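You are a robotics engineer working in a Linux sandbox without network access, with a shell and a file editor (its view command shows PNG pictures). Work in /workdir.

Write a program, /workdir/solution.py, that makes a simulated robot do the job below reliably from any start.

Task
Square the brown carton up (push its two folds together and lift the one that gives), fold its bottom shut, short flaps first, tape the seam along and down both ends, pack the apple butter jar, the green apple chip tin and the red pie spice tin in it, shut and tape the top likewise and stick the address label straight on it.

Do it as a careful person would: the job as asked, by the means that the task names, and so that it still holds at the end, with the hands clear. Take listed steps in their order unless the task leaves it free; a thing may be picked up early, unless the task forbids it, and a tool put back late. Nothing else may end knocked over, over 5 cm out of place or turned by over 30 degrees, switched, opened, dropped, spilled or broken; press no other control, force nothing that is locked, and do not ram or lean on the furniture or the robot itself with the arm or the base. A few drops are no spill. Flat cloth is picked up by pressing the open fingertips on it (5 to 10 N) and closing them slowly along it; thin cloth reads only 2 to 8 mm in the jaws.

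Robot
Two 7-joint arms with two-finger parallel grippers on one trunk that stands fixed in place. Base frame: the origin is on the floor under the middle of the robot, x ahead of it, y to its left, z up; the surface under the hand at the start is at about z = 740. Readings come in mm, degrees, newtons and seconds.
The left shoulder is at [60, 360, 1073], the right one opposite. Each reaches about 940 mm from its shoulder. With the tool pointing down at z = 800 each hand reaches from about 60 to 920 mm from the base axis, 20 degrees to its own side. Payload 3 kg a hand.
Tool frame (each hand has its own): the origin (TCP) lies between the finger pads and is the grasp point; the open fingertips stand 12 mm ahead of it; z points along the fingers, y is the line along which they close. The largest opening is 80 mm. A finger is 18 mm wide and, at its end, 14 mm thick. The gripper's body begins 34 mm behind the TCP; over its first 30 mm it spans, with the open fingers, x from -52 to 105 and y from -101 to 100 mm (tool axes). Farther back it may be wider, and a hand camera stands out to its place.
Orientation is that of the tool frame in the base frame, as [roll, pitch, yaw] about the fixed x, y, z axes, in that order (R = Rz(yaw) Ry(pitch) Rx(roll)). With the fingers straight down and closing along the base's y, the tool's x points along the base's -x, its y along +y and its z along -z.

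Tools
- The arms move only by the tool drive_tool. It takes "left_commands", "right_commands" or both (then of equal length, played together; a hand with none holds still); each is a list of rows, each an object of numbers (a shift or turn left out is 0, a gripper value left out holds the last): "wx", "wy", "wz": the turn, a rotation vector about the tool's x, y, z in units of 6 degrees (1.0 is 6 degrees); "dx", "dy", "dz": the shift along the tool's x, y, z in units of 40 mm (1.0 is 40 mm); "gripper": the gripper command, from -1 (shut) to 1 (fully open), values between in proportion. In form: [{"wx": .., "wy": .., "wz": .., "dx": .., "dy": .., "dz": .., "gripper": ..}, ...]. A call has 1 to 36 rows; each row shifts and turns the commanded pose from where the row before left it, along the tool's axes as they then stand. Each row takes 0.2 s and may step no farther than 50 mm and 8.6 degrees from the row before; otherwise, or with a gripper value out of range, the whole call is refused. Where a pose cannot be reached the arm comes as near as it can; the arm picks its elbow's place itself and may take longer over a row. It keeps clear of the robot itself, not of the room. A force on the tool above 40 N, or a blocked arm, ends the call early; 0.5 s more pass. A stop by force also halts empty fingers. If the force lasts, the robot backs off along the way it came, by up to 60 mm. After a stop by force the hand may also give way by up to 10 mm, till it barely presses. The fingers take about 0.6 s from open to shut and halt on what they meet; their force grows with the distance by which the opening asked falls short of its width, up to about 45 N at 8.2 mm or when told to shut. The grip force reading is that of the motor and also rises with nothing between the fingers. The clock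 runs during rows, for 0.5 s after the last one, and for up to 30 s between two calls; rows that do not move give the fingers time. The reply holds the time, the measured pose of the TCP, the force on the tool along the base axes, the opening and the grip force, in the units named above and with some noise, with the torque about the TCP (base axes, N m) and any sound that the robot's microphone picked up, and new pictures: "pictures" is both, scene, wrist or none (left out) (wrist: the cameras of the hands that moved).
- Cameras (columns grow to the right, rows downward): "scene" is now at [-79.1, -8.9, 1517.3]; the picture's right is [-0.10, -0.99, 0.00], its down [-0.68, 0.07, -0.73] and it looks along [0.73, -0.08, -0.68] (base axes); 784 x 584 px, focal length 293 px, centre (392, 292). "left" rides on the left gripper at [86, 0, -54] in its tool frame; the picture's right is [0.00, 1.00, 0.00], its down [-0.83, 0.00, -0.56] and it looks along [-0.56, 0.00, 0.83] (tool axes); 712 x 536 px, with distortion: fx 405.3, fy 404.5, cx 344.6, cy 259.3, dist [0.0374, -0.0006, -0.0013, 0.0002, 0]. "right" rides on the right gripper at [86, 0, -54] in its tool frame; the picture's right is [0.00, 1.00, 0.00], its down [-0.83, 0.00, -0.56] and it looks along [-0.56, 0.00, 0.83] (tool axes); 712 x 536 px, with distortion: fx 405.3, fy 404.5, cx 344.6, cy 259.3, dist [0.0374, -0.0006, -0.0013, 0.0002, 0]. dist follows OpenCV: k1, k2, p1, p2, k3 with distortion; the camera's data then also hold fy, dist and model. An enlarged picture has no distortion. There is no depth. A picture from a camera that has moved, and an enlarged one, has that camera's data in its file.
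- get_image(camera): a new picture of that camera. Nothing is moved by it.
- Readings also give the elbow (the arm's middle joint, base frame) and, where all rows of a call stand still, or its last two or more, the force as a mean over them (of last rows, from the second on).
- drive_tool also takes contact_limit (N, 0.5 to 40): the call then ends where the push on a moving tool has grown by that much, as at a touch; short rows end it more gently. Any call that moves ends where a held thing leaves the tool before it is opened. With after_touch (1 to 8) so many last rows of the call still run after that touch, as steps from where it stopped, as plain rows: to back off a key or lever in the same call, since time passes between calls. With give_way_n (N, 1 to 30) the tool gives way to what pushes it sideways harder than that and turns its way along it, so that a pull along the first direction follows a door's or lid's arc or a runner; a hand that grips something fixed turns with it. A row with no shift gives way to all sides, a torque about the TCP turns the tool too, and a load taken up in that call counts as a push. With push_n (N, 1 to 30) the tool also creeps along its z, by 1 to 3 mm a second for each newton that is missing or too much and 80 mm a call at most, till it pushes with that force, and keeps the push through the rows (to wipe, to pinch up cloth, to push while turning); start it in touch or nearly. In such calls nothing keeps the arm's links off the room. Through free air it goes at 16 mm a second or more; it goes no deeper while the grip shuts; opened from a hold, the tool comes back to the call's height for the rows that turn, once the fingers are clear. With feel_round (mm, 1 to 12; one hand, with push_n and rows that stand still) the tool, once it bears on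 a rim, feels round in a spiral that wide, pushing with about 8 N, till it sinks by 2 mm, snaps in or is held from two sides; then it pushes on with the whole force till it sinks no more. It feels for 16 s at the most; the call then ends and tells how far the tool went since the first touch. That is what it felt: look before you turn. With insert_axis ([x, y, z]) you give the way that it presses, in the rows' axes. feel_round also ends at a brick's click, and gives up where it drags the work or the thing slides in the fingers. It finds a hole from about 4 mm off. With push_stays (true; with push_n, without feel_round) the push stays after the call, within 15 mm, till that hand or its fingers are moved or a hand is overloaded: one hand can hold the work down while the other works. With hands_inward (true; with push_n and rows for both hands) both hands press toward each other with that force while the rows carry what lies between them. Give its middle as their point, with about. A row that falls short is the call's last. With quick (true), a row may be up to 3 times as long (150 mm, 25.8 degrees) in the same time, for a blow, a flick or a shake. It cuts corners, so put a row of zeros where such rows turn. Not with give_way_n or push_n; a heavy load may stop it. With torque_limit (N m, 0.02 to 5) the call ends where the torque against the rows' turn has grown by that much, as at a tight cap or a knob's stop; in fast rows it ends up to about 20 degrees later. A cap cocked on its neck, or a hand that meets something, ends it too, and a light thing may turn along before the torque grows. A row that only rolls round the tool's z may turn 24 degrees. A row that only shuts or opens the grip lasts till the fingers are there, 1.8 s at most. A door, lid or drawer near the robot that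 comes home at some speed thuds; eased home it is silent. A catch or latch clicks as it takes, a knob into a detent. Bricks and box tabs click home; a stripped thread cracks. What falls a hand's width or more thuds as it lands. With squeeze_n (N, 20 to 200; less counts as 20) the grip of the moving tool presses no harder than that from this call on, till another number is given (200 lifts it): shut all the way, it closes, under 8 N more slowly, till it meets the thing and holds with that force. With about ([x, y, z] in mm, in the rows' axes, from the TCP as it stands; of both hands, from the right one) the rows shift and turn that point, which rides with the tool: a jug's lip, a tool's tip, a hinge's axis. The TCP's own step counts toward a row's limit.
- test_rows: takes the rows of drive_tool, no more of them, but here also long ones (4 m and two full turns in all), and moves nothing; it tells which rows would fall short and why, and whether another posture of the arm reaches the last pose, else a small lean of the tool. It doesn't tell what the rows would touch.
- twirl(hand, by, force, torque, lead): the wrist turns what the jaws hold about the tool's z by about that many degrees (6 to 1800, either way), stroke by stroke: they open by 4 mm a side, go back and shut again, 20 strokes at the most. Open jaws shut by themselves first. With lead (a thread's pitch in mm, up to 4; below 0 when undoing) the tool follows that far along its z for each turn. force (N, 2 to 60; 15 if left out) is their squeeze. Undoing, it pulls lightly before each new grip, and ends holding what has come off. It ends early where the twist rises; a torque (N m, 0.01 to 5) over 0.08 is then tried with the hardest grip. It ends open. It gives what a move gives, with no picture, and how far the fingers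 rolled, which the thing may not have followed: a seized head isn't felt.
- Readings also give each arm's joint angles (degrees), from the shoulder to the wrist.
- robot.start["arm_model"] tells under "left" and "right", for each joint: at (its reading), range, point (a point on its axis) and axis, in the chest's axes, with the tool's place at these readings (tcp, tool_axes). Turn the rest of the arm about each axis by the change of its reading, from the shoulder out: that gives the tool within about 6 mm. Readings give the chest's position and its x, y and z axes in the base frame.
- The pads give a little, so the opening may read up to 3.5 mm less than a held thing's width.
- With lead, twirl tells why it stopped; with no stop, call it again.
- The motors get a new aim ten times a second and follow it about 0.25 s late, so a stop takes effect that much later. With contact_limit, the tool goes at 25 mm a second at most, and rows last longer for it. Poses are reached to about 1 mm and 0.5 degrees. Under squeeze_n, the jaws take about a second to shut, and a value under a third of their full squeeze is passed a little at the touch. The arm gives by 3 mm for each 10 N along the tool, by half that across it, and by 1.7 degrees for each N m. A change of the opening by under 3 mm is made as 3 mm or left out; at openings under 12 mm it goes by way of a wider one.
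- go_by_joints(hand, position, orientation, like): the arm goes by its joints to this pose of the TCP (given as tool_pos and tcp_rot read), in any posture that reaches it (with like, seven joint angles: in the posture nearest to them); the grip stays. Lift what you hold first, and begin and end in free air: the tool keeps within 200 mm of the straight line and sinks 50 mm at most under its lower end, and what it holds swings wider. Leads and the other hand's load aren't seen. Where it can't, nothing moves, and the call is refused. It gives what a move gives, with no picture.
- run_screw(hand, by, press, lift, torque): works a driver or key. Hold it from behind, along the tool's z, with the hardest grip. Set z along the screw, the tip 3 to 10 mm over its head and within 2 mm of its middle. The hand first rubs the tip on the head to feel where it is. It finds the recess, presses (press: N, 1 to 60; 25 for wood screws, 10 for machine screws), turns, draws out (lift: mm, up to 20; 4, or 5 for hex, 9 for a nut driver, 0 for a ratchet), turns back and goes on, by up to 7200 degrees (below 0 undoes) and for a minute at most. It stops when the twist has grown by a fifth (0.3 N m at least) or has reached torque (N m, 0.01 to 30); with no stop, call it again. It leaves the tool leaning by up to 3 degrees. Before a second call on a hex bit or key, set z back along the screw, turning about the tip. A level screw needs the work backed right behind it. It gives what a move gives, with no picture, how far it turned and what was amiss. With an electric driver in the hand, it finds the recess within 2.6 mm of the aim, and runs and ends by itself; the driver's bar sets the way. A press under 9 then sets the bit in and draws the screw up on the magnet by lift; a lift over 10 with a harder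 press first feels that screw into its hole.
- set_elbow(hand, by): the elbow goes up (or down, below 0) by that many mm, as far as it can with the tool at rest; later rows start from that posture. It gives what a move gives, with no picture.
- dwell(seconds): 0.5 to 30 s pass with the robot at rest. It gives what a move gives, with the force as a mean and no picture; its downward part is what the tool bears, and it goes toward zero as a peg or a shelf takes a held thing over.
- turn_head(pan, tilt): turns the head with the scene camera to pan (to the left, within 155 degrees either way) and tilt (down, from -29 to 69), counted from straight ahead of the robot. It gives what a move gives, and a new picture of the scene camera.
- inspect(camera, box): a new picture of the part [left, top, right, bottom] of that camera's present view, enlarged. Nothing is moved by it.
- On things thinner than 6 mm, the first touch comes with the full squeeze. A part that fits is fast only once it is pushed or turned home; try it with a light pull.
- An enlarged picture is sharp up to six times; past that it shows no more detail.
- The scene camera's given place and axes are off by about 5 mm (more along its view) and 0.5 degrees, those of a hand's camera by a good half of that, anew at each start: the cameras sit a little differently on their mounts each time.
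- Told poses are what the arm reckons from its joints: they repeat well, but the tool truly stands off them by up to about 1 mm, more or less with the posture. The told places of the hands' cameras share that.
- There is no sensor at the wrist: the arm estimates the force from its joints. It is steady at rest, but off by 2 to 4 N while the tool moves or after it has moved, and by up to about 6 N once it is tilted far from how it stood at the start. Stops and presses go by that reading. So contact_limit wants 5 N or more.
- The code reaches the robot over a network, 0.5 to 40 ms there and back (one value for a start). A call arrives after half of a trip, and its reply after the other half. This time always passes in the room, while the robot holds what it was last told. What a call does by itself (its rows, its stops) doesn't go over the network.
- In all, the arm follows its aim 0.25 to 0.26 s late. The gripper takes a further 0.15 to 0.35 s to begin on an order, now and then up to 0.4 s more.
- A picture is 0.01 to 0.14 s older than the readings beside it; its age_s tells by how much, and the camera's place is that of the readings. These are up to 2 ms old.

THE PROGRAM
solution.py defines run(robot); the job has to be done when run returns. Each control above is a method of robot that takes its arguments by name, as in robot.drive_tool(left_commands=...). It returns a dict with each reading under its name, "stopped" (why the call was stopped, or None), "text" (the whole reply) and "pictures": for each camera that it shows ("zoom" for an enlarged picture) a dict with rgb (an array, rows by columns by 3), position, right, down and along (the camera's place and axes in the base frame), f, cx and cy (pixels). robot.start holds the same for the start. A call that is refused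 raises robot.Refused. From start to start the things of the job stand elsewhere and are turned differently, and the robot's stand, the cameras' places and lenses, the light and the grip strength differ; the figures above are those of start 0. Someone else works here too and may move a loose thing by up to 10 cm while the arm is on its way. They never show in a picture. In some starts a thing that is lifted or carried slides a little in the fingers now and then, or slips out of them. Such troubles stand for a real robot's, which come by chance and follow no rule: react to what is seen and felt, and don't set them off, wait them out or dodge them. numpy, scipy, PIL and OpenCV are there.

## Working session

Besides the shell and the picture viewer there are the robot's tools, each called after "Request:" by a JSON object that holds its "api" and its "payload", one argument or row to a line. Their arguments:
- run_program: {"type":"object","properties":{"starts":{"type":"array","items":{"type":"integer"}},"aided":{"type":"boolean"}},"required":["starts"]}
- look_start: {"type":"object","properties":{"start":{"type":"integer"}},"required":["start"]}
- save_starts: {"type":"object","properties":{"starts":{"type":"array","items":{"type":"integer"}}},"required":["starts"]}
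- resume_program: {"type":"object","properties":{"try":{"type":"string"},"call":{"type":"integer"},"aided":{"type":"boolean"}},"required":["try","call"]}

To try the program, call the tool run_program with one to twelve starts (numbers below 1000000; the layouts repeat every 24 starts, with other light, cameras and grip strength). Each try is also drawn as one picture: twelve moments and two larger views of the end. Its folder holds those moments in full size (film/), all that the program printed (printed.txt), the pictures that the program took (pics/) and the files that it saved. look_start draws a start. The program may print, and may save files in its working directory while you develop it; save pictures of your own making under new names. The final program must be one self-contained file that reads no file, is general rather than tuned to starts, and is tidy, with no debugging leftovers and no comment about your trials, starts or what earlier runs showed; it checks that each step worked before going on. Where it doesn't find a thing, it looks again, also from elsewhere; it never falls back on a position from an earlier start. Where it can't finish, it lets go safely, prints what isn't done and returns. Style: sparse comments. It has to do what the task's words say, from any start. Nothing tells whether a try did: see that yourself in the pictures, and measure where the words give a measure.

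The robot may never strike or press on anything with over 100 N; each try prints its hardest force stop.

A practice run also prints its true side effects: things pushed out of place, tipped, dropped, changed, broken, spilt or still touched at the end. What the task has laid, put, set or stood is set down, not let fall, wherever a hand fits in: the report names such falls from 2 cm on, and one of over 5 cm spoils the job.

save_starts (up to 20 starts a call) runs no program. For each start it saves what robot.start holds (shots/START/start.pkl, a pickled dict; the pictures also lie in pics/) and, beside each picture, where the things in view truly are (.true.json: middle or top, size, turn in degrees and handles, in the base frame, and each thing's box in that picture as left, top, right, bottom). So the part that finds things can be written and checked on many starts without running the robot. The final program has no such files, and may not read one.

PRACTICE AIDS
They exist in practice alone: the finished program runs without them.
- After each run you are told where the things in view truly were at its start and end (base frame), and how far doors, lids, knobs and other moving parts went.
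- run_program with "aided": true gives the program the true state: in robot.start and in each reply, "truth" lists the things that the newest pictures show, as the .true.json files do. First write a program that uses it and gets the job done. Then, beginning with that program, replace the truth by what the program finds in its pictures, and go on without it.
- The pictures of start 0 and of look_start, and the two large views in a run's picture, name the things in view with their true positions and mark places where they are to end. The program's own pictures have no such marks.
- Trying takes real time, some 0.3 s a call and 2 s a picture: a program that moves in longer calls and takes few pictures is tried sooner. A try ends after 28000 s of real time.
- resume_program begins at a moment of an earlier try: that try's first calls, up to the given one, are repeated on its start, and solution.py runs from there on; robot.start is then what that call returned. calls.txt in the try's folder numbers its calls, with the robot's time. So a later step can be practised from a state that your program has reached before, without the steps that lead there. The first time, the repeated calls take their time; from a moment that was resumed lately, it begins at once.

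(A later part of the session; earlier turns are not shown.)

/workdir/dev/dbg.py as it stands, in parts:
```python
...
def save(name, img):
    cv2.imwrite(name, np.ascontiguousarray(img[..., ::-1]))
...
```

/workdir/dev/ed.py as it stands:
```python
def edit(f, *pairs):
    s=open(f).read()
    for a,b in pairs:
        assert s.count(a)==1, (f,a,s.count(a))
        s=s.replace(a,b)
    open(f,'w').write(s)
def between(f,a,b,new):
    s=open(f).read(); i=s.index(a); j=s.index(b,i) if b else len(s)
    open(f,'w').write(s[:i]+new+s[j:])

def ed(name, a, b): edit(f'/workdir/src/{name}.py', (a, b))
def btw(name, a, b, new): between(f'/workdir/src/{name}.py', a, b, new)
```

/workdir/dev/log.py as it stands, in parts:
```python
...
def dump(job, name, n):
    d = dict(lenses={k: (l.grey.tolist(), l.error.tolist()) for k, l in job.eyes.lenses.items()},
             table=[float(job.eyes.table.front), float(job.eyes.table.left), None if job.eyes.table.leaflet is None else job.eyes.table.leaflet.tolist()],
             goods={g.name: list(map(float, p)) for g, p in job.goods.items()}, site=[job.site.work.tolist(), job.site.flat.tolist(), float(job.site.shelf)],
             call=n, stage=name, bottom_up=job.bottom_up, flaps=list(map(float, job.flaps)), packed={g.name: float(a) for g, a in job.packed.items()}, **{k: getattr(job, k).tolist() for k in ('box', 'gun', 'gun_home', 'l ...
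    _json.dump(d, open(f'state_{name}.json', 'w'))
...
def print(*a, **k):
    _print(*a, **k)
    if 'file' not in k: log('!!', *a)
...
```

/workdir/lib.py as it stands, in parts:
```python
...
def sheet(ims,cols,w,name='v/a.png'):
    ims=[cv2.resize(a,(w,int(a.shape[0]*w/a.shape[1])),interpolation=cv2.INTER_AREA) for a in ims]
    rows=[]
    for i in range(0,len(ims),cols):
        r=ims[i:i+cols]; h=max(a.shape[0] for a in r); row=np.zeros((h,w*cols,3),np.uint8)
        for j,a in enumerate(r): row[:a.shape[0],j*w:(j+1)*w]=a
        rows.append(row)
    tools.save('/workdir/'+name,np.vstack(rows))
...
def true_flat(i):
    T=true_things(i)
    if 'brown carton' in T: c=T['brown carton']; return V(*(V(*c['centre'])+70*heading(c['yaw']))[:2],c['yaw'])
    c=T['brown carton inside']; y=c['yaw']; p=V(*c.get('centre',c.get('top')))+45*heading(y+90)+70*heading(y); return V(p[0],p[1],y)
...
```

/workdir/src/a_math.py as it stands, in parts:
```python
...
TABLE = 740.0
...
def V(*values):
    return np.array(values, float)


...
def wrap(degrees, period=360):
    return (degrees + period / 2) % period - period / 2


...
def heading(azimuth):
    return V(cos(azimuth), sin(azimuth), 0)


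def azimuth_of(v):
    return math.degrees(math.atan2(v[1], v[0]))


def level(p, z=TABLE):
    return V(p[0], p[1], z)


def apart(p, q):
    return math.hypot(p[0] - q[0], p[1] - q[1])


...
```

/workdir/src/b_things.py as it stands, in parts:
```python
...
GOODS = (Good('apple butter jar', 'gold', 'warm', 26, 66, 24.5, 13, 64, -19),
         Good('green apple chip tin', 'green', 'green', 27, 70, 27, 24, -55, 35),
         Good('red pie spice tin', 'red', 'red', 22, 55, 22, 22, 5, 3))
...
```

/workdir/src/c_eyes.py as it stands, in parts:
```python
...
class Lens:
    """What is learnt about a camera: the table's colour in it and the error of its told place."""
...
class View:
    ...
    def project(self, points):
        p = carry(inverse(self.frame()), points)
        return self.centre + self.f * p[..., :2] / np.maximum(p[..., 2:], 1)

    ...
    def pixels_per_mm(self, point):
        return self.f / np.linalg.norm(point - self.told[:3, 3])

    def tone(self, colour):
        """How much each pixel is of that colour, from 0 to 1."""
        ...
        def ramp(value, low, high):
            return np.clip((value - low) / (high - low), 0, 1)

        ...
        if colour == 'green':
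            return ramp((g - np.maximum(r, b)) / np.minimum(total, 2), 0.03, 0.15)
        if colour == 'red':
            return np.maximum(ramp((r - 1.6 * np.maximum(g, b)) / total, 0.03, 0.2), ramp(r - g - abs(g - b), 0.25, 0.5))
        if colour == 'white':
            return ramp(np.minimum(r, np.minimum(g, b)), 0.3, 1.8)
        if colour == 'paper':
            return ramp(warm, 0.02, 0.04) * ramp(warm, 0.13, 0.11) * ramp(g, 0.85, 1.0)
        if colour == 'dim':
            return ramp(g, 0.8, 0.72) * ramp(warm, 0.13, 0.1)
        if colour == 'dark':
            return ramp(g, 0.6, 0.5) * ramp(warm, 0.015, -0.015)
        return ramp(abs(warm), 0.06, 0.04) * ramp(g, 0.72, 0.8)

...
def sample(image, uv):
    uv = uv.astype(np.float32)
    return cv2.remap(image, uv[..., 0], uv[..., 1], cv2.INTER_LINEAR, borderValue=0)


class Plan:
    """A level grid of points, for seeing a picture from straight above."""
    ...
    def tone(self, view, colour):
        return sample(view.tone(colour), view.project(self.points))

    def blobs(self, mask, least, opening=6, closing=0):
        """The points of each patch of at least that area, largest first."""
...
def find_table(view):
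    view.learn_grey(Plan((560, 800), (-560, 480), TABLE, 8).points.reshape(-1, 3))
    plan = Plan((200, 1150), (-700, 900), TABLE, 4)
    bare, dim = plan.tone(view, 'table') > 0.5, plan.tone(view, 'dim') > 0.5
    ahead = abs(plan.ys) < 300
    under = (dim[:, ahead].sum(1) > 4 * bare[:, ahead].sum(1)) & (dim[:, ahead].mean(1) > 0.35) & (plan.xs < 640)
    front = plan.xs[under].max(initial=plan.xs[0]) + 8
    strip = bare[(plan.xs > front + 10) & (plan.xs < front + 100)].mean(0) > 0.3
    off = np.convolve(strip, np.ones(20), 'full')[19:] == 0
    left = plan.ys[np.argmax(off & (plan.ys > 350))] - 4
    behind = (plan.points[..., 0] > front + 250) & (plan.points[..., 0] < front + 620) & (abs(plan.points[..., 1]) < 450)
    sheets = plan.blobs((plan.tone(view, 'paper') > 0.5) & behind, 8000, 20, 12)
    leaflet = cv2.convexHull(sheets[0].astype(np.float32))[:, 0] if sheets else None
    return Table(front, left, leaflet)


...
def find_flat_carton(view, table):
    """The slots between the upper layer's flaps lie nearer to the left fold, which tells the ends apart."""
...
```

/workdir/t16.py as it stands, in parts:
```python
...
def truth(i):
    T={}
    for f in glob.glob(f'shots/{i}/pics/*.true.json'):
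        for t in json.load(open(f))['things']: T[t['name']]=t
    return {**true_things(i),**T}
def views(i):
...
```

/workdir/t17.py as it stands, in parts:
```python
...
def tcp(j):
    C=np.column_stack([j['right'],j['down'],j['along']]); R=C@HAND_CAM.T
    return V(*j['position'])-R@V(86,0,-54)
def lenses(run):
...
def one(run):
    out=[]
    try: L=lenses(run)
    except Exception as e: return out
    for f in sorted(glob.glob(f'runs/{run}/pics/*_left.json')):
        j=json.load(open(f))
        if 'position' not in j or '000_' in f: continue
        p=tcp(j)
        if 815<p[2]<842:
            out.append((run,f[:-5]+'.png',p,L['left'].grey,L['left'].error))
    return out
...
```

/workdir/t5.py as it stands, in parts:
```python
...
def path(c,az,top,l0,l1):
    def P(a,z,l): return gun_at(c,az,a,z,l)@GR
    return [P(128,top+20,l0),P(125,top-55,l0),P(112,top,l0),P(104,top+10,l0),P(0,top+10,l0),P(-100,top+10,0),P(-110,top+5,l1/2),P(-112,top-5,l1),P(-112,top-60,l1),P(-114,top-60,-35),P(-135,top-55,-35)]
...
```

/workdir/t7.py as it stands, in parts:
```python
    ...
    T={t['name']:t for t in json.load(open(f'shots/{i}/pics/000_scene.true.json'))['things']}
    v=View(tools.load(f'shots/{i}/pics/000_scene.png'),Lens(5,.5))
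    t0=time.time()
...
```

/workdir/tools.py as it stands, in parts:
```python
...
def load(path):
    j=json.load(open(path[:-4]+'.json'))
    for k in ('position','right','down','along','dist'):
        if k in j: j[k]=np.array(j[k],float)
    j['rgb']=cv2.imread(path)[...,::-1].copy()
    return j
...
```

```bash
cd /workdir && cat > t21.py <<'E'
from t16 import *
def one(i):
    T=truth(i); vs,table=views(i); out={'table':(table.front,table.left,None if table.leaflet is None else table.leaflet[:,0].min())}
    v=vs['scene']; c=true_flat(i); p=find_flat_carton(v,table)
    out['carton']=(c,None if p is None else (apart(p,c),wrap(p[2]-c[2])))
    for name,f in (('address label',find_label),('red tape gun',find_gun)):
        if name not in T: continue
        c=V(*T[name]['centre'][:2],T[name]['yaw']); p=f(v,table)
        out[name]=(c,None if p is None else (apart(p,c),wrap(p[2]-c[2])))
    return i,out
if __name__=='__main__':
    ids=sorted(int(s) for s in os.listdir('shots'))
    with Pool(2) as p: res=dict(p.map(one,ids))
    pickle.dump(res,open('v/others.pkl','wb'))
    for l in range(24):
        print(l,[(i,)+tuple(None if x is None else int(x) for x in o['table']) for i,o in res.items() if i%24==l][:8])
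    for k in ('carton','address label','red tape gun'):
        a={i:o[k][1] for i,o in res.items() if k in o}; ok=np.array([x for x in a.values() if x is not None])
        print(k,len(a),'none',[i for i,x in a.items() if x is None],'\n',np.percentile(ok,(0,2,50,98,100),axis=0).T)
E
time python3 t21.py
```

```text
0 [(0, 492, 504, 900), (1008, 512, 504, 928), (1032, 504, 500, 924), (1056, 512, 516, 940), (1080, 512, 492, 932), (1104, 492, 488, 904), (1128, 500, 504, 920), (1152, 508, 508, None)]
1 [(1, 556, 504, None), (1009, 564, 512, None), (1033, 552, 504, None), (1057, 544, 500, 1020), (1081, 544, 480, 1016), (1105, 552, 500, 1040), (1129, 548, 504, 1036), (1153, 552, 508, 1036)]
2 [(2, 516, 608, 916), (1010, 512, 588, 920), (1034, 492, 588, 892), (1058, 508, 596, None), (1082, 516, 608, None), (1106, 496, 580, 876), (1130, 504, 588, 924), (1154, 504, 600, 916)]
3 [(3, 552, 636, 972), (1011, 568, 644, 984), (1035, 568, 648, None), (1059, 576, 660, 1004), (1083, 500, 648, 988), (1107, 576, 652, 1004), (1131, 508, 656, 996), (1155, 560, 648, 980)]
4 [(4, 548, 548, 996), (1012, 560, 552, 984), (1036, 548, 556, 936), (1060, 560, 548, None), (1084, 548, 548, 972), (1108, 548, 524, 932), (1132, 544, 544, 1056), (1156, 564, 544, 1000)]
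5 [(5, 508, 660, 996), (1013, 516, 648, 1008), (1037, 500, 664, 988), (1061, 512, 652, None), (1085, 504, 644, 1004), (1109, 508, 660, None), (1133, 504, 644, 992), (1157, 516, 656, 1004)]
6 [(6, 452, 596, 912), (1014, 444, 592, None), (1038, 456, 616, 924), (1062, 464, 604, 976), (1086, 468, 584, 932), (1110, 444, 592, None), (1134, 444, 592, 932), (1158, 452, 592, None)]
7 [(7, 492, 684, 940), (1015, 496, 696, None), (1039, 500, 696, None), (1063, 496, 696, 908), (1087, 508, 688, 956), (1111, 504, 688, 932), (1135, 520, 696, 952), (1159, 504, 700, 932)]
8 [(8, 556, 548, None), (1016, 544, 556, 1032), (1040, 576, 556, None), (1064, 548, 548, 1044), (1088, 552, 548, 1044), (1112, 556, 548, 1052), (1136, 548, 552, 1040)]
9 [(9, 252, 504, 752), (1017, 252, 496, 748), (1041, 248, 504, 744), (1065, 260, 500, None), (1089, 252, 492, None), (1113, 260, 496, 784), (1137, 260, 852, None)]
10 [(10, 512, 604, None), (1018, 496, 600, None), (1042, 492, 596, None), (1066, 504, 616, None), (1090, 508, 592, 1016), (1114, 496, 588, 1000), (1138, 500, 596, None)]
11 [(11, 452, 600, 864), (1019, 456, 592, 892), (1043, 448, 584, 920), (1067, 460, 588, 900), (1091, 448, 608, None), (1115, 444, 596, 872), (1139, 452, 596, None)]
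12 [(12, 444, 488, 900), (1020, 456, 492, 912), (1044, 460, 500, None), (1068, 464, 512, None), (1092, 464, 492, 948), (1116, 444, 508, 912), (1140, 460, 504, None)]
13 [(13, 504, 544, 852), (1021, 500, 556, None), (1045, 516, 552, 884), (1069, 504, 544, 852), (1093, 500, 544, 852), (1117, 504, 548, 864), (1141, 504, 548, 860)]
14 [(14, 552, 640, None), (1022, 452, 648, None), (1046, 516, 648, 852), (1070, 464, 632, 952), (1094, 520, 660, None), (1118, 520, 648, 876), (1142, 456, 644, 864)]
15 [(15, 504, 500, None), (1023, 508, 508, 952), (1047, 496, 508, None), (1071, 508, 496, None), (1095, 508, 500, 948), (1119, 508, 508, None), (1143, 504, 496, 944)]
16 [(16, 544, 592, None), (1000, 544, 596, 1004), (1024, 564, 600, None), (1048, 552, 596, None), (1072, 544, 600, None), (1096, 556, 600, None), (1120, 556, 612, 1020), (1144, 568, 608, None)]
17 [(17, 500, 548, 828), (1001, 504, 548, 840), (1025, 504, 532, 884), (1049, 508, 556, 900), (1073, 508, 552, 844), (1097, 512, 552, 844), (1121, 492, 552, 820), (1145, 512, 548, None)]
18 [(18, 452, 536, 880), (1002, 456, 556, 892), (1026, 452, 536, 880), (1050, 440, 380, None), (1074, 452, 540, 888), (1098, 460, 556, 904), (1122, 456, 564, 888), (1146, 448, 540, 872)]
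19 [(19, 504, 556, 984), (1003, 508, 536, None), (1027, 504, 540, None), (1051, 508, 564, 900), (1075, 508, 556, None), (1099, 512, 548, 904), (1123, 496, 556, 876), (1147, 508, 424, 968)]
20 [(20, 548, 604, 972), (1004, 560, 604, 1012), (1028, 556, 588, None), (1052, 556, 592, 988), (1076, 548, 600, 976), (1100, 564, 600, 1012), (1124, 556, 596, 996), (1148, 552, 596, None)]
21 [(21, 560, 596, None), (1005, 560, 604, None), (1029, 560, 588, 1048), (1053, 560, 608, 1052), (1077, 556, 600, 1044), (1101, 564, 616, 1044), (1125, 556, 592, None), (1149, 556, 596, 1036)]
22 [(22, 504, 664, None), (1006, 508, 644, 868), (1030, 500, 652, 852), (1054, 512, 664, None), (1078, 528, 644, None), (1102, 496, 648, None), (1126, 508, 656, 872), (1150, 508, 656, 868)]
23 [(23, 492, 540, 940), (1007, 496, 540, 944), (1031, 500, 556, 952), (1055, 496, 540, 944), (1079, 496, 544, 944), (1103, 520, 556, 992), (1127, 504, 536, 972), (1151, 500, 556, 956)]
carton 184 none [] 
 [[ 0.5  1.1  8.9 19.9 29.4]
 [-1.7 -1.4 -0.4  0.8  1.6]]
address label 184 none [4, 8, 10, 1005, 1010, 1016, 1023, 1024, 1053, 1060, 1072, 1148, 1149, 1150, 1153] 
 [[ 0.4  1.2  8.5 20.3 30.4]
 [88.6 89.1 90.  90.8 91.1]]
red tape gun 85 none [1137] 
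 [[ 1.5  2.  10.6 23.9 26.5]
 [-0.9 -0.5  0.5  1.3  1.6]]
real	1m0.637s
user	1m49.110s
sys	0m7.923s
```

```bash
cd /workdir && cat > t12.py <<'E'
from t16 import *
res=pickle.load(open('v/others.pkl','rb')); ims=[]
for i in [i for i,o in res.items() if o['address label'][1] is None]:
    v=View(tools.load(f'shots/{i}/pics/000_scene.png'),Lens(6,.6)); c=level(res[i]['address label'][0],800)
    uv=v.project(c); s=int(150*v.pixels_per_mm(c))
    im=cv2.resize(cv2.getRectSubPix(np.clip(v.rgb,0,255).astype(np.uint8),(2*s,2*s),tuple(map(float,uv))),(200,200),interpolation=cv2.INTER_CUBIC)
    cv2.putText(im,f'{i}',(2,14),0,.5,(0,0,255)); ims.append(im)
sheet(ims,8,200,'v/b.png'); ims=[]
for i in (1083,1131,1022,1070,1142,1137,1050,1147):
    vs,t=views(i); v=vs['scene']; im=np.clip(v.rgb,0,255).astype(np.uint8)
    cv2.polylines(im,[v.project([(t.front,-600,740),(t.front,t.left,740),(1100,t.left,740)]).astype(np.int32)],False,(255,0,255),1)
    cv2.putText(im,f'{i}',(102,174),0,.7,(0,0,255),2); ims.append(im[150:520,100:700])
sheet(ims,4,400,'v/c.png')
tools.save('v/a.png',np.vstack([cv2.imread('v/b.png'),cv2.imread('v/c.png')])[...,::-1])
E
python3 t12.py
cat > t22.py <<'E'
from t17 import *
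rows,best=pickle.load(open('v/appr.pkl','rb')); by={}
for s,run in best.items():
    f=[f for f in sorted(glob.glob(f'runs/{run}/pics/*_scene.png')) if '000_' not in f][0]
    t=find_table(View(tools.load(f),Lens(6,.6))); by.setdefault(int(s)%24,[]).append((int(s),int(t.front),int(t.left),None if t.leaflet is None else int(t.leaflet[:,0].min())))
for l in sorted(by): print(l,by[l])
E
python3 t22.py
```

```text
0 [(0, 488, 504, 904), (120, 508, 500, None), (144, 520, 500, 944)]
1 [(1, 556, 500, None), (121, 548, 496, None), (145, 552, 492, 1044)]
2 [(26, 504, 592, 908), (122, 504, 600, 908), (146, 492, 588, 892)]
3 [(27, 504, 640, None), (123, 500, 648, None), (147, 508, 656, 996)]
4 [(4, 548, 544, 968), (28, 564, 540, 1008), (124, 552, 552, 980), (148, 552, 536, 972)]
5 [(5, 508, 660, 1000), (29, 504, 660, 992), (125, 500, 648, 988), (149, 496, 644, None)]
6 [(6, 456, 596, 916), (30, 468, 600, 948), (54, 448, 596, 920), (126, 452, 600, None), (150, 456, 604, 920)]
7 [(7, 492, 684, 908), (31, 508, 700, 932), (127, 512, 704, 976), (151, 504, 676, None)]
8 [(56, 556, 536, None), (128, 548, 548, 1044), (152, 568, 556, None)]
9 [(9, 252, 504, 752), (33, 256, 496, 756), (129, 256, 500, 748), (153, 256, 500, 752)]
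10 [(34, 500, 600, 1016), (130, 500, 596, 1012), (154, 512, 612, None)]
11 [(11, 452, 596, 860), (35, 468, 588, None), (131, 452, 608, 888), (155, 472, 588, None)]
12 [(12, 448, 488, 904), (36, 460, 496, 928), (132, 444, 488, None), (156, 456, 492, 924)]
13 [(13, 504, 544, 856), (37, 508, 544, None), (133, 504, 548, None), (157, 496, 548, 888)]
14 [(14, 548, 640, None), (38, 452, 648, 864), (134, 448, 660, 860), (158, 448, 648, 856)]
15 [(15, 504, 500, None), (135, 516, 500, 984), (159, 508, 508, None)]
16 [(16, 540, 592, 1004), (40, 556, 612, 1016), (136, 568, 600, 1048), (160, 552, 592, 1012)]
17 [(17, 500, 548, 832), (41, 496, 548, 880), (137, 508, 552, None), (161, 496, 552, None)]
18 [(18, 452, 536, 872), (42, 452, 548, 880), (138, 452, 548, 872), (162, 456, 552, 868)]
19 [(19, 504, 560, 912), (139, 508, 532, 896), (163, 508, 552, 888)]
20 [(44, 556, 604, 996), (140, 572, 596, 1028), (164, 560, 604, 1008)]
21 [(21, 560, 596, None), (45, 536, 584, None), (141, 552, 612, None), (165, 556, 588, None)]
22 [(46, 512, 656, 884), (142, 504, 660, 872)]
23 [(23, 488, 544, 952), (47, 512, 548, 972), (71, 500, 556, None), (143, 500, 548, 972)]
```

View /workdir/v/a.png

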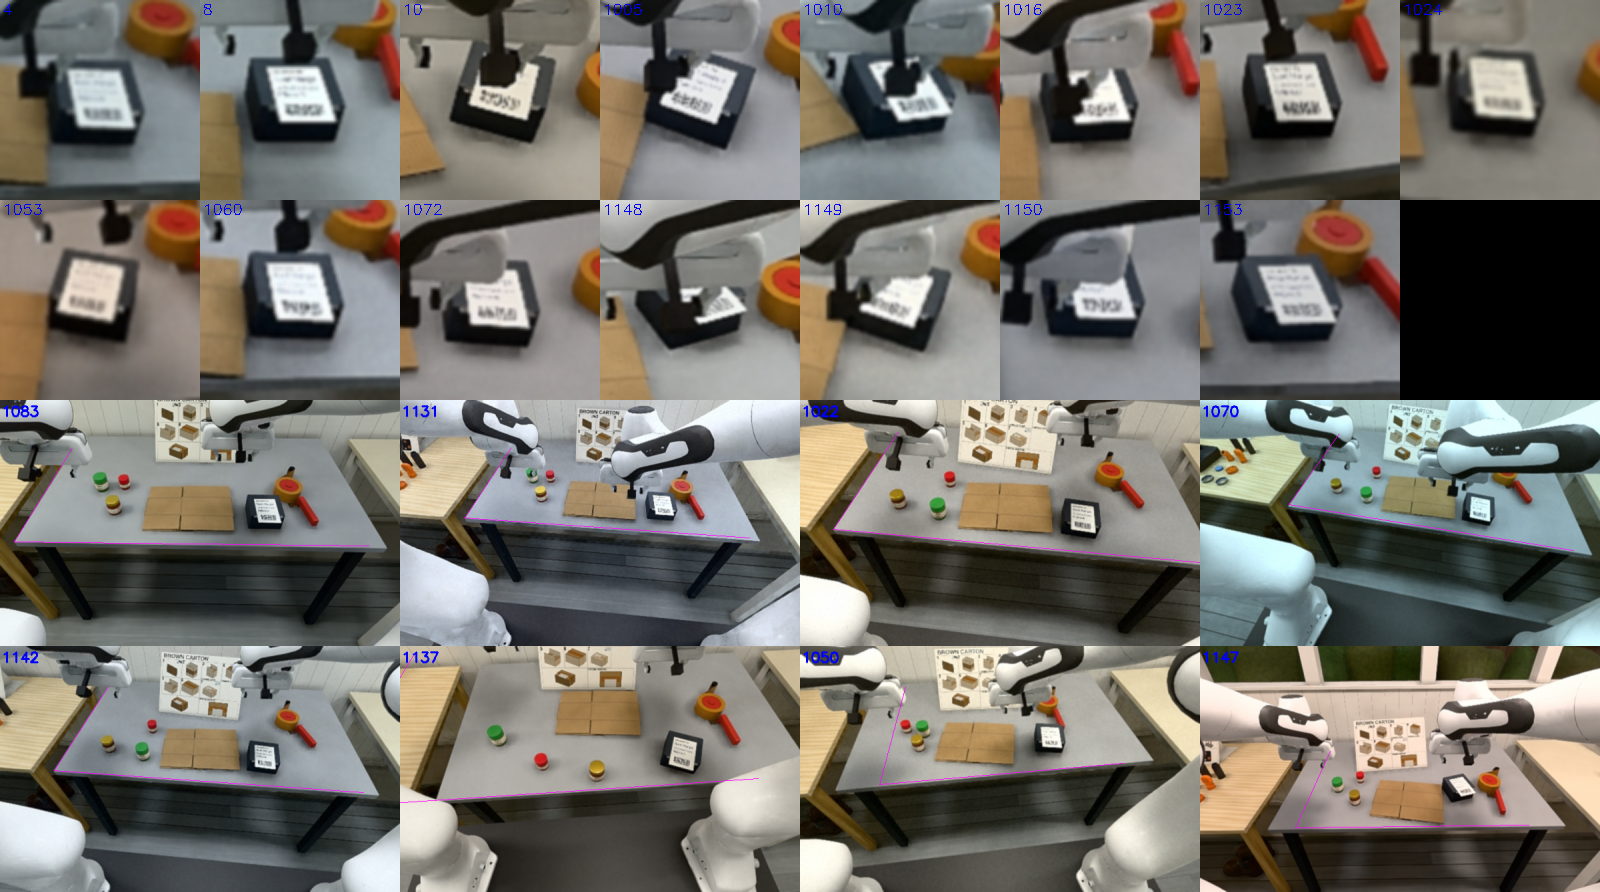

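```bash
cd /workdir && cat > t12.py <<'E'
from t16 import *
ims=[]
for i in (1050,1147,1137,1059,14,1046):
    vs,t=views(i); v=vs['scene']; plan = Plan((200, 1150), (-700, 900), TABLE, 4)
    im=np.clip(sample(v.rgb,v.project(plan.points)),0,255).astype(np.uint8)
    m=(np.dstack([plan.tone(v,'dim'),plan.tone(v,'table'),0*plan.tone(v,'dim')])*255).astype(np.uint8)
    for a in (im,m):
        a[int((t.front-200)/4)]=(255,0,255); a[:,int((t.left+700)/4)]=(255,0,255)
        a=a[::-1,::-1].copy(); cv2.putText(a,str(i),(2,14),0,.5,(0,0,255)); ims.append(a)
sheet(ims,4,440)
E
python3 t12.py
```

```text
(no output)
```

View /workdir/v/a.png

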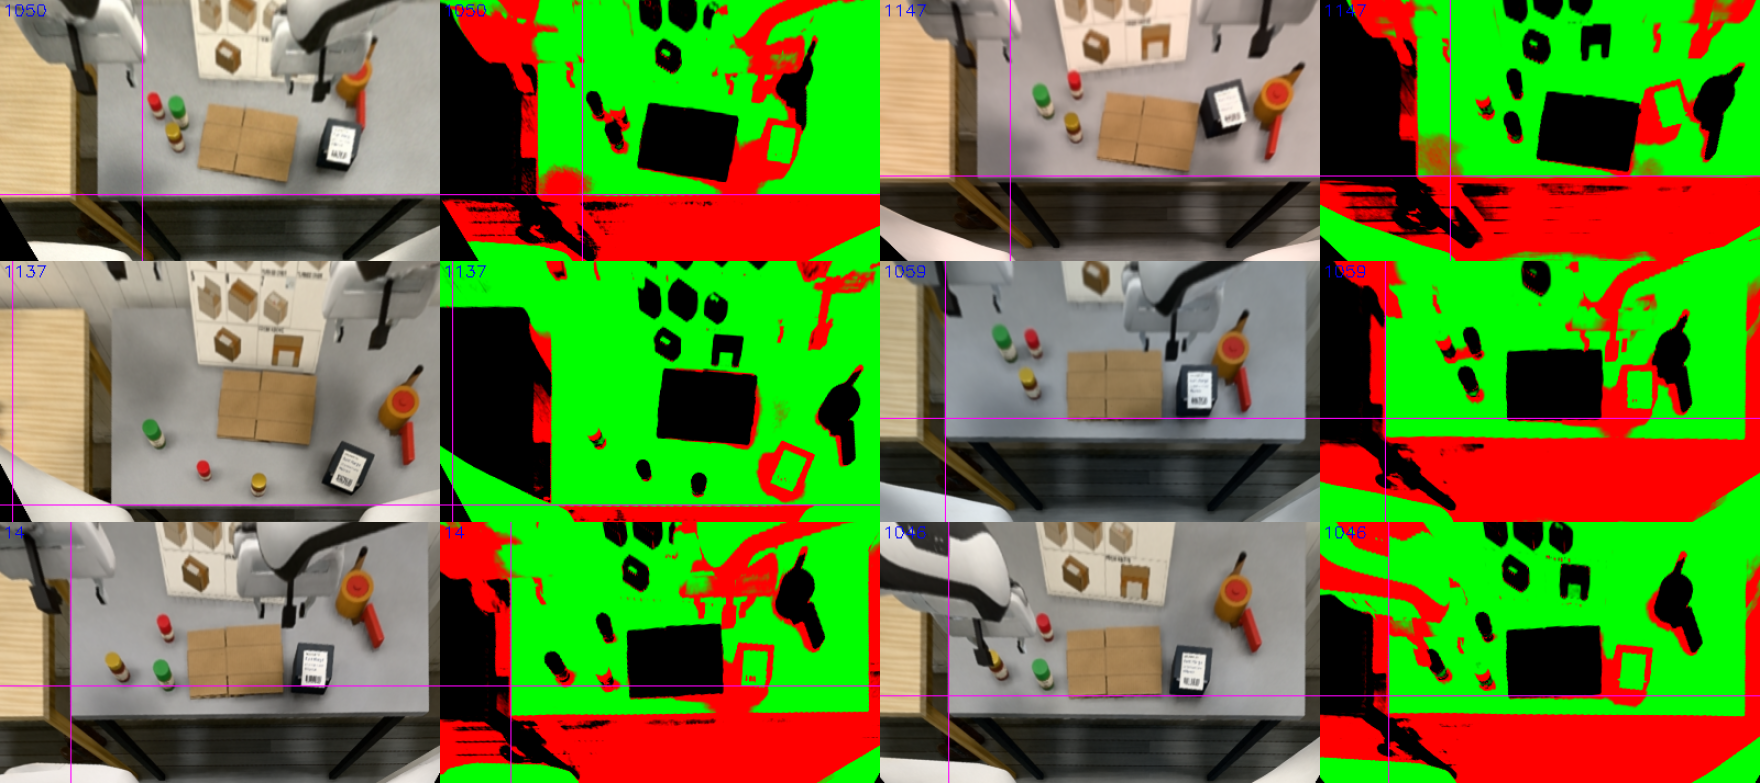

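```bash
cd /workdir && cat > t22.py <<'E'
from t17 import *
rows,best=pickle.load(open('v/appr.pkl','rb'))
files=[(int(s),'run',[f for f in sorted(glob.glob(f'runs/{run}/pics/*_scene.png')) if '000_' not in f][0]) for s,run in best.items()]
files+=[(int(s),'shot',f'shots/{s}/pics/000_scene.png') for s in os.listdir('shots')]
FRONT={0:500,1:550,2:505,3:505,4:552,5:505,6:452,7:503,8:552,9:254,10:502,11:453,12:455,13:504,14:452,15:505,16:552,17:503,18:452,19:505,20:555,21:556,22:506,23:500}
def one(a):
    s,kind,f=a; v=View(tools.load(f),Lens(6,.6)); t=find_table(v); plan = Plan((200, 1150), (-700, 900), TABLE, 4)
    bare,dim=plan.tone(v,'table')>.5,plan.tone(v,'dim')>.5; F=FRONT[s%24]
    u=(plan.xs>F-60)&(plan.xs<F-25); on=(plan.xs>F+30)&(plan.xs<640); o=[]
    for w in (300,450):
        a=abs(plan.ys)<w
        o+=[dim[u][:,a].mean(1).max(),dim[on][:,a].mean(1).max(),bare[u][:,a].mean(1).min(),bare[on][:,a].mean(1).min()]
    return s,kind,t.front,t.left,o
if __name__=='__main__':
    with Pool(2) as p: res=p.map(one,files)
    np.set_printoptions(precision=2)
    A=np.array([r[4] for r in res])
    for k,n in enumerate(['dim under','dim on','bare under','bare on']*2): print(n,np.percentile(A[:,k],(0,1,5,50,95,99,100)))
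    for l in range(24):
        a=np.array([r[2:4] for r in res if r[0]%24==l]); m=np.median(a,0)
        print(l,m,a.min(0)-m,a.max(0)-m,[(r[0],int(r[2]),int(r[3])) for r in res if r[0]%24==l and (abs(r[2]-FRONT[l])>26 or abs(r[3]-m[1])>26)])
E
python3 t22.py
```

```text
dim under [0.35 0.77 0.91 1.   1.   1.   1.  ]
dim on [0.   0.01 0.06 0.27 0.75 0.8  0.85]
bare under [0. 0. 0. 0. 0. 0. 0.]
bare on [0.07 0.08 0.12 0.26 0.4  0.42 0.43]
dim under [0.45 0.66 0.83 1.   1.   1.   1.  ]
dim on [0.   0.02 0.07 0.24 0.51 0.53 0.56]
bare under [0.   0.   0.   0.   0.   0.06 0.08]
bare on [0.18 0.26 0.33 0.43 0.57 0.61 0.62]
0 [508. 504.] [-20. -16.] [12. 12.] []
1 [552. 500.] [ -8. -20.] [12. 12.] []
2 [504. 592.] [-12. -12.] [12. 16.] []
3 [552. 648.] [-52. -12.] [24. 12.] [(3, 552, 636), (1155, 560, 648), (1107, 576, 652), (1059, 576, 660), (1035, 568, 648), (1011, 568, 644)]
4 [550. 546.] [ -6. -22.] [14. 10.] []
5 [506. 654.] [-10. -10.] [10. 10.] []
6 [452. 596.] [ -8. -12.] [16. 20.] []
7 [504. 696.] [-12. -20.] [16.  8.] []
8 [554. 548.] [-10. -12.] [22.  8.] []
9 [256. 500.] [-8. -8.] [  4. 352.] [(1137, 260, 852)]
10 [500. 598.] [ -8. -10.] [12. 18.] []
11 [452. 596.] [ -8. -12.] [20. 12.] []
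12 [456. 492.] [-12.  -4.] [ 8. 20.] []
13 [504. 548.] [-8. -4.] [12.  8.] []
14 [464. 648.] [-16. -16.] [88. 12.] [(14, 548, 640), (1046, 516, 648), (14, 552, 640), (1118, 520, 648), (1094, 520, 660)]
15 [508. 500.] [-12.  -4.] [8. 8.] []
16 [554. 600.] [-14.  -8.] [14. 12.] []
17 [504. 550.] [-12. -18.] [8. 6.] []
18 [452. 544.] [ -12. -164.] [ 8. 20.] [(1050, 440, 380)]
19 [508. 552.] [ -12. -128.] [ 4. 12.] [(1147, 508, 424)]
20 [556. 600.] [ -8. -12.] [16.  4.] []
21 [558. 596.] [-22. -12.] [ 6. 20.] []
22 [508. 656.] [-12. -12.] [20.  8.] []
23 [500. 546.] [-12. -10.] [20. 10.] []
```

```bash
cd /workdir/dev && python3 - <<'E'
from ed import *
btw('e_sight', "    bare, dim = plan.tone(view, 'table')", "    off = np.convolve", """    bare = plan.tone(view, 'table') > 0.5
    under = (bare[:, abs(plan.ys) < 400].mean(1) < 0.07) & (plan.xs < 640)
    front = plan.xs[under].max(initial=plan.xs[0]) + 8
    strip = bare[(plan.xs > max(front + 10, 400)) & (plan.xs < 740)].mean(0) > 0.3
""")
ed('c_eyes', """        if colour == 'dim':
            return ramp(g, 0.8, 0.72) * ramp(warm, 0.13, 0.1)
""", "")
E
cd .. && grep -n "'dim'" src/*; sed -i "s/plan.tone(v,'dim')>.5/plan.tone(v,'table')<.5/; s/for w in (300,450)/for w in (300,400)/" t22.py && python3 t22.py
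```

```text
src/c_eyes.py:66:        if colour == 'dim':
src/c_eyes.py:209:    bare, dim = plan.tone(view, 'table') > 0.5, plan.tone(view, 'dim') > 0.5
dim under [1. 1. 1. 1. 1. 1. 1.]
dim on [0.57 0.58 0.6  0.74 0.88 0.92 0.93]
bare under [0. 0. 0. 0. 0. 0. 0.]
bare on [0.07 0.08 0.12 0.26 0.4  0.42 0.43]
dim under [1. 1. 1. 1. 1. 1. 1.]
dim on [0.43 0.43 0.47 0.63 0.74 0.8  0.86]
bare under [0. 0. 0. 0. 0. 0. 0.]
bare on [0.14 0.2  0.26 0.37 0.53 0.57 0.57]
0 [508. 504.] [-20. -16.] [12. 12.] []
1 [552. 500.] [ -8. -20.] [12. 12.] []
2 [504. 592.] [-12. -12.] [12. 16.] []
3 [552. 648.] [-52. -12.] [24. 12.] [(3, 552, 636), (1155, 560, 648), (1107, 576, 652), (1059, 576, 660), (1035, 568, 648), (1011, 568, 644)]
4 [550. 546.] [ -6. -22.] [14. 10.] []
5 [506. 654.] [-10. -10.] [10. 10.] []
6 [452. 596.] [ -8. -12.] [16. 20.] []
7 [504. 696.] [-12. -20.] [16.  8.] []
8 [554. 548.] [-10. -12.] [22.  8.] []
9 [256. 500.] [-8. -8.] [  4. 352.] [(1137, 260, 852)]
10 [500. 598.] [ -8. -10.] [12. 18.] []
11 [452. 596.] [ -8. -12.] [20. 12.] []
12 [456. 492.] [-12.  -4.] [ 8. 20.] []
13 [504. 548.] [-8. -4.] [12.  8.] []
14 [464. 648.] [-16. -16.] [88. 12.] [(14, 548, 640), (1046, 516, 648), (14, 552, 640), (1118, 520, 648), (1094, 520, 660)]
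15 [508. 500.] [-12.  -4.] [8. 8.] []
16 [554. 600.] [-14.  -8.] [14. 12.] []
17 [504. 550.] [-12. -18.] [8. 6.] []
18 [452. 544.] [ -12. -164.] [ 8. 20.] [(1050, 440, 380)]
19 [508. 552.] [ -12. -128.] [ 4. 12.] [(1147, 508, 424)]
20 [556. 600.] [ -8. -12.] [16.  4.] []
21 [558. 596.] [-22. -12.] [ 6. 20.] []
22 [508. 656.] [-12. -12.] [20.  8.] []
23 [500. 546.] [-12. -10.] [20. 10.] []Traceback (most recent call last):
  File "<stdin>", line 2, in <module>
  File "/workdir/dev/ed.py", line 12, in btw
    def btw(name, a, b, new): between(f'/workdir/src/{name}.py', a, b, new)
                              ~~~~~~~^^^^^^^^^^^^^^^^^^^^^^^^^^^^^^^^^^^^^^
  File "/workdir/dev/ed.py", line 8, in between
    s=open(f).read(); i=s.index(a); j=s.index(b,i) if b else len(s)
                        ~~~~~~~^^^
ValueError: substring not found
```

```bash
cd /workdir/dev && python3 - <<'E'
from ed import *
btw('c_eyes', "    bare, dim = plan.tone(view, 'table')", "    off = np.convolve", """    bare = plan.tone(view, 'table') > 0.5
    under = (bare[:, abs(plan.ys) < 400].mean(1) < 0.06) & (plan.xs < 640)
    front = plan.xs[under].max(initial=plan.xs[0]) + 8
    strip = bare[(plan.xs > max(front + 10, 400)) & (plan.xs < 740)].mean(0) > 0.3
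""")
ed('c_eyes', """        if colour == 'dim':
            return ramp(g, 0.8, 0.72) * ramp(warm, 0.13, 0.1)
""", "")
E
cd .. && grep -n "'dim'" src/*;  python3 t22.py | tail -24
```

```text
0 [504. 504.] [-16. -16.] [16. 12.] []
1 [552. 500.] [-12. -20.] [12. 16.] []
2 [504. 592.] [-12. -12.] [12. 20.] []
3 [504. 648.] [-16. -12.] [ 4. 12.] []
4 [550. 546.] [ -6. -22.] [14. 10.] []
5 [504. 654.] [ -8. -10.] [12. 10.] []
6 [452. 596.] [ -8. -12.] [16. 24.] []
7 [504. 696.] [-16. -20.] [16.  8.] []
8 [552. 548.] [ -8. -12.] [20. 12.] []
9 [256. 500.] [-8. -8.] [4. 8.] []
10 [500. 598.] [ -8. -10.] [12. 22.] []
11 [452. 596.] [ -8. -12.] [16. 12.] []
12 [456. 492.] [-12.  -4.] [ 8. 24.] []
13 [504. 548.] [-12.  -4.] [12.  8.] []
14 [452. 648.] [ -8. -12.] [ 8. 16.] []
15 [506. 500.] [-10.  -4.] [6. 8.] []
16 [552. 600.] [-12.  -8.] [16. 12.] []
17 [504. 550.] [-12. -18.] [8. 6.] []
18 [452. 542.] [-12.  -6.] [ 4. 22.] []
19 [508. 552.] [-12. -20.] [ 4. 16.] []
20 [556. 600.] [ -8. -12.] [16.  4.] []
21 [558. 600.] [-22. -16.] [ 2. 16.] []
22 [506. 656.] [-10. -12.] [22. 12.] []
23 [500. 546.] [-12. -10.] [20. 10.] []
```

```bash
cd /workdir && cat > t23.py <<'E'
from t17 import *
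rows,best=pickle.load(open('v/appr.pkl','rb'))
def one(run):
    try: L=lenses(run)
    except Exception: return []
    out=[]
    fs=[f for f in sorted(glob.glob(f'runs/{run}/pics/*_left.json'),key=lambda f:int(os.path.basename(f).split('_')[0])) if abs(json.load(open(f)).get('position',[0,0,0])[2]-1090)<2.5]
    if len(fs)<3: return []
    f=fs[-1][:-5]+'.png'; v=View(tools.load(f),L['left']); p=v.told[:3,3]; a=azimuth_of(v.told[:3,2]); box=V(*(p+100*heading(a))[:2],a)
    for good in GOODS:
        plan = Plan((box[0] - 100, box[0] + 100), (box[1] - 70, box[1] + 70), TABLE + good.height)
        b=plan.blobs(plan.tone(v, good.colour) > 0.5, 1, 14); out.append([4*len(x) for x in b[:2]]+[0,0])
    f1=fs[0][:-5]+'.png'; v1=View(tools.load(f1),L['left']); e=[]
    for good in GOODS:
        plan = Plan((box[0] - 100, box[0] + 100), (box[1] - 70, box[1] + 70), TABLE + good.height)
        b=plan.blobs(plan.tone(v1, good.colour) > 0.5, 1, 14); e.append(4*len(b[0]) if b else 0)
    return [(run,f,[o[0] for o in out],[o[1] for o in out],e)]
if __name__=='__main__':
    with Pool(2) as p: res=sum(p.map(one,list(best.values())),[])
    for c,n in ((2,'first'),(3,'second'),(4,'jar only')): print(n,len(res),'\n',np.percentile([r[c] for r in res],(0,2,10,50,90,100),axis=0).T)
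    ims=[]
    for k in range(3):
        for r in sorted(res,key=lambda r:r[2][k])[:6]:
            im=tools.load(r[1])['rgb'][100:500,200:500].copy(); cv2.putText(im,f'{r[0][4:]} {r[2][k]}',(2,22),0,.8,(0,0,255),2); ims.append(im)
    sheet(ims,9,190)
E
python3 t23.py
```

```text
first 4 
 [[   0.    91.2  456.  1586.  1884.4 1984. ]
 [   0.   142.6  712.8 2384.  2406.  2412. ]
 [   0.   100.6  502.8 1686.  1816.4 1868. ]]
second 4 
 [[0. 0. 0. 0. 0. 0.]
 [0. 0. 0. 0. 0. 0.]
 [0. 0. 0. 0. 0. 0.]]
jar only 4 
 [[   0.     0.     0.   864.  1901.6 1976. ]
 [   0.     0.     0.     0.     0.     0. ]
 [   0.     0.     0.     0.     0.     0. ]]
```

View /workdir/v/a.png

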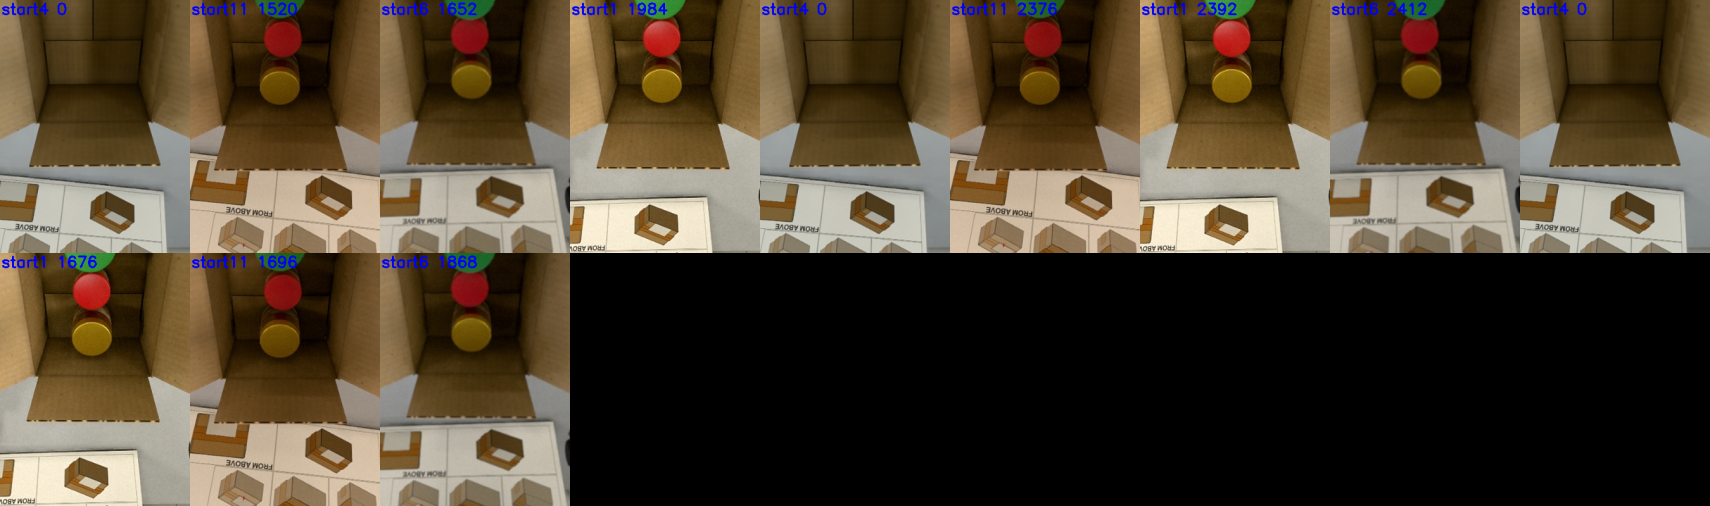

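```bash
cd /workdir && python3 - <<'E'
import json,glob,os
for run in ('087_start154','087_start155'):
    print([(os.path.basename(f)[:3],round(json.load(open(f))['position'][2])) for f in sorted(glob.glob(f'runs/{run}/pics/*_left.json'))])
E
sed -i "s/-1090)<2.5\]/-1090)<14 and int(os.path.basename(f).split('_')[0])>200]/" t23.py && python3 t23.py
```

```text
[('000', 1133), ('005', 1100), ('008', 1099), ('028', 890), ('043', 876), ('061', 885), ('126', 1203), ('137', 1203), ('149', 1204), ('163', 1204), ('174', 1202), ('178', 1203), ('228', 1202), ('233', 1025), ('238', 1189), ('242', 1204), ('257', 1190), ('262', 1190), ('276', 1189), ('281', 1135), ('294', 855), ('304', 1085), ('313', 930), ('323', 1084), ('331', 880), ('341', 1081), ('352', 1135), ('363', 1134), ('373', 1134), ('386', 1134), ('396', 1135), ('400', 1133), ('445', 1134), ('450', 956), ('455', 1134), ('480', 1133), ('497', 1136)]
[('000', 1135), ('005', 1100), ('008', 1101), ('028', 890), ('043', 874), ('060', 884), ('126', 1204), ('138', 1203), ('150', 1203), ('164', 1202), ('174', 1203), ('179', 1204), ('230', 1205), ('235', 1023), ('240', 1189), ('244', 1201), ('259', 1189), ('264', 1189), ('278', 1190), ('283', 1134), ('296', 855), ('306', 1084), ('315', 930), ('325', 1085), ('332', 879), ('342', 1081), ('353', 1134), ('363', 1134), ('374', 1132), ('387', 1134), ('397', 1134), ('401', 1134), ('449', 1136), ('454', 957), ('459', 1134), ('470', 859), ('474', 972), ('485', 1134), ('502', 1134)]
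first 79 
 [[   0.  1276.6 1416.  1708.  1914.4 2008. ]
 [   0.  2210.2 2338.4 2380.  2400.  2412. ]
 [   0.  1590.4 1660.  1744.  1948.  2036. ]]
second 79 
 [[0. 0. 0. 0. 0. 0.]
 [0. 0. 0. 0. 0. 0.]
 [0. 0. 0. 0. 0. 0.]]
jar only 79 
 [[   0.     0.  1468.  1744.  1953.6 2044. ]
 [   0.     0.     0.     0.     0.     0. ]
 [   0.     0.     0.     0.     0.     0. ]]
```

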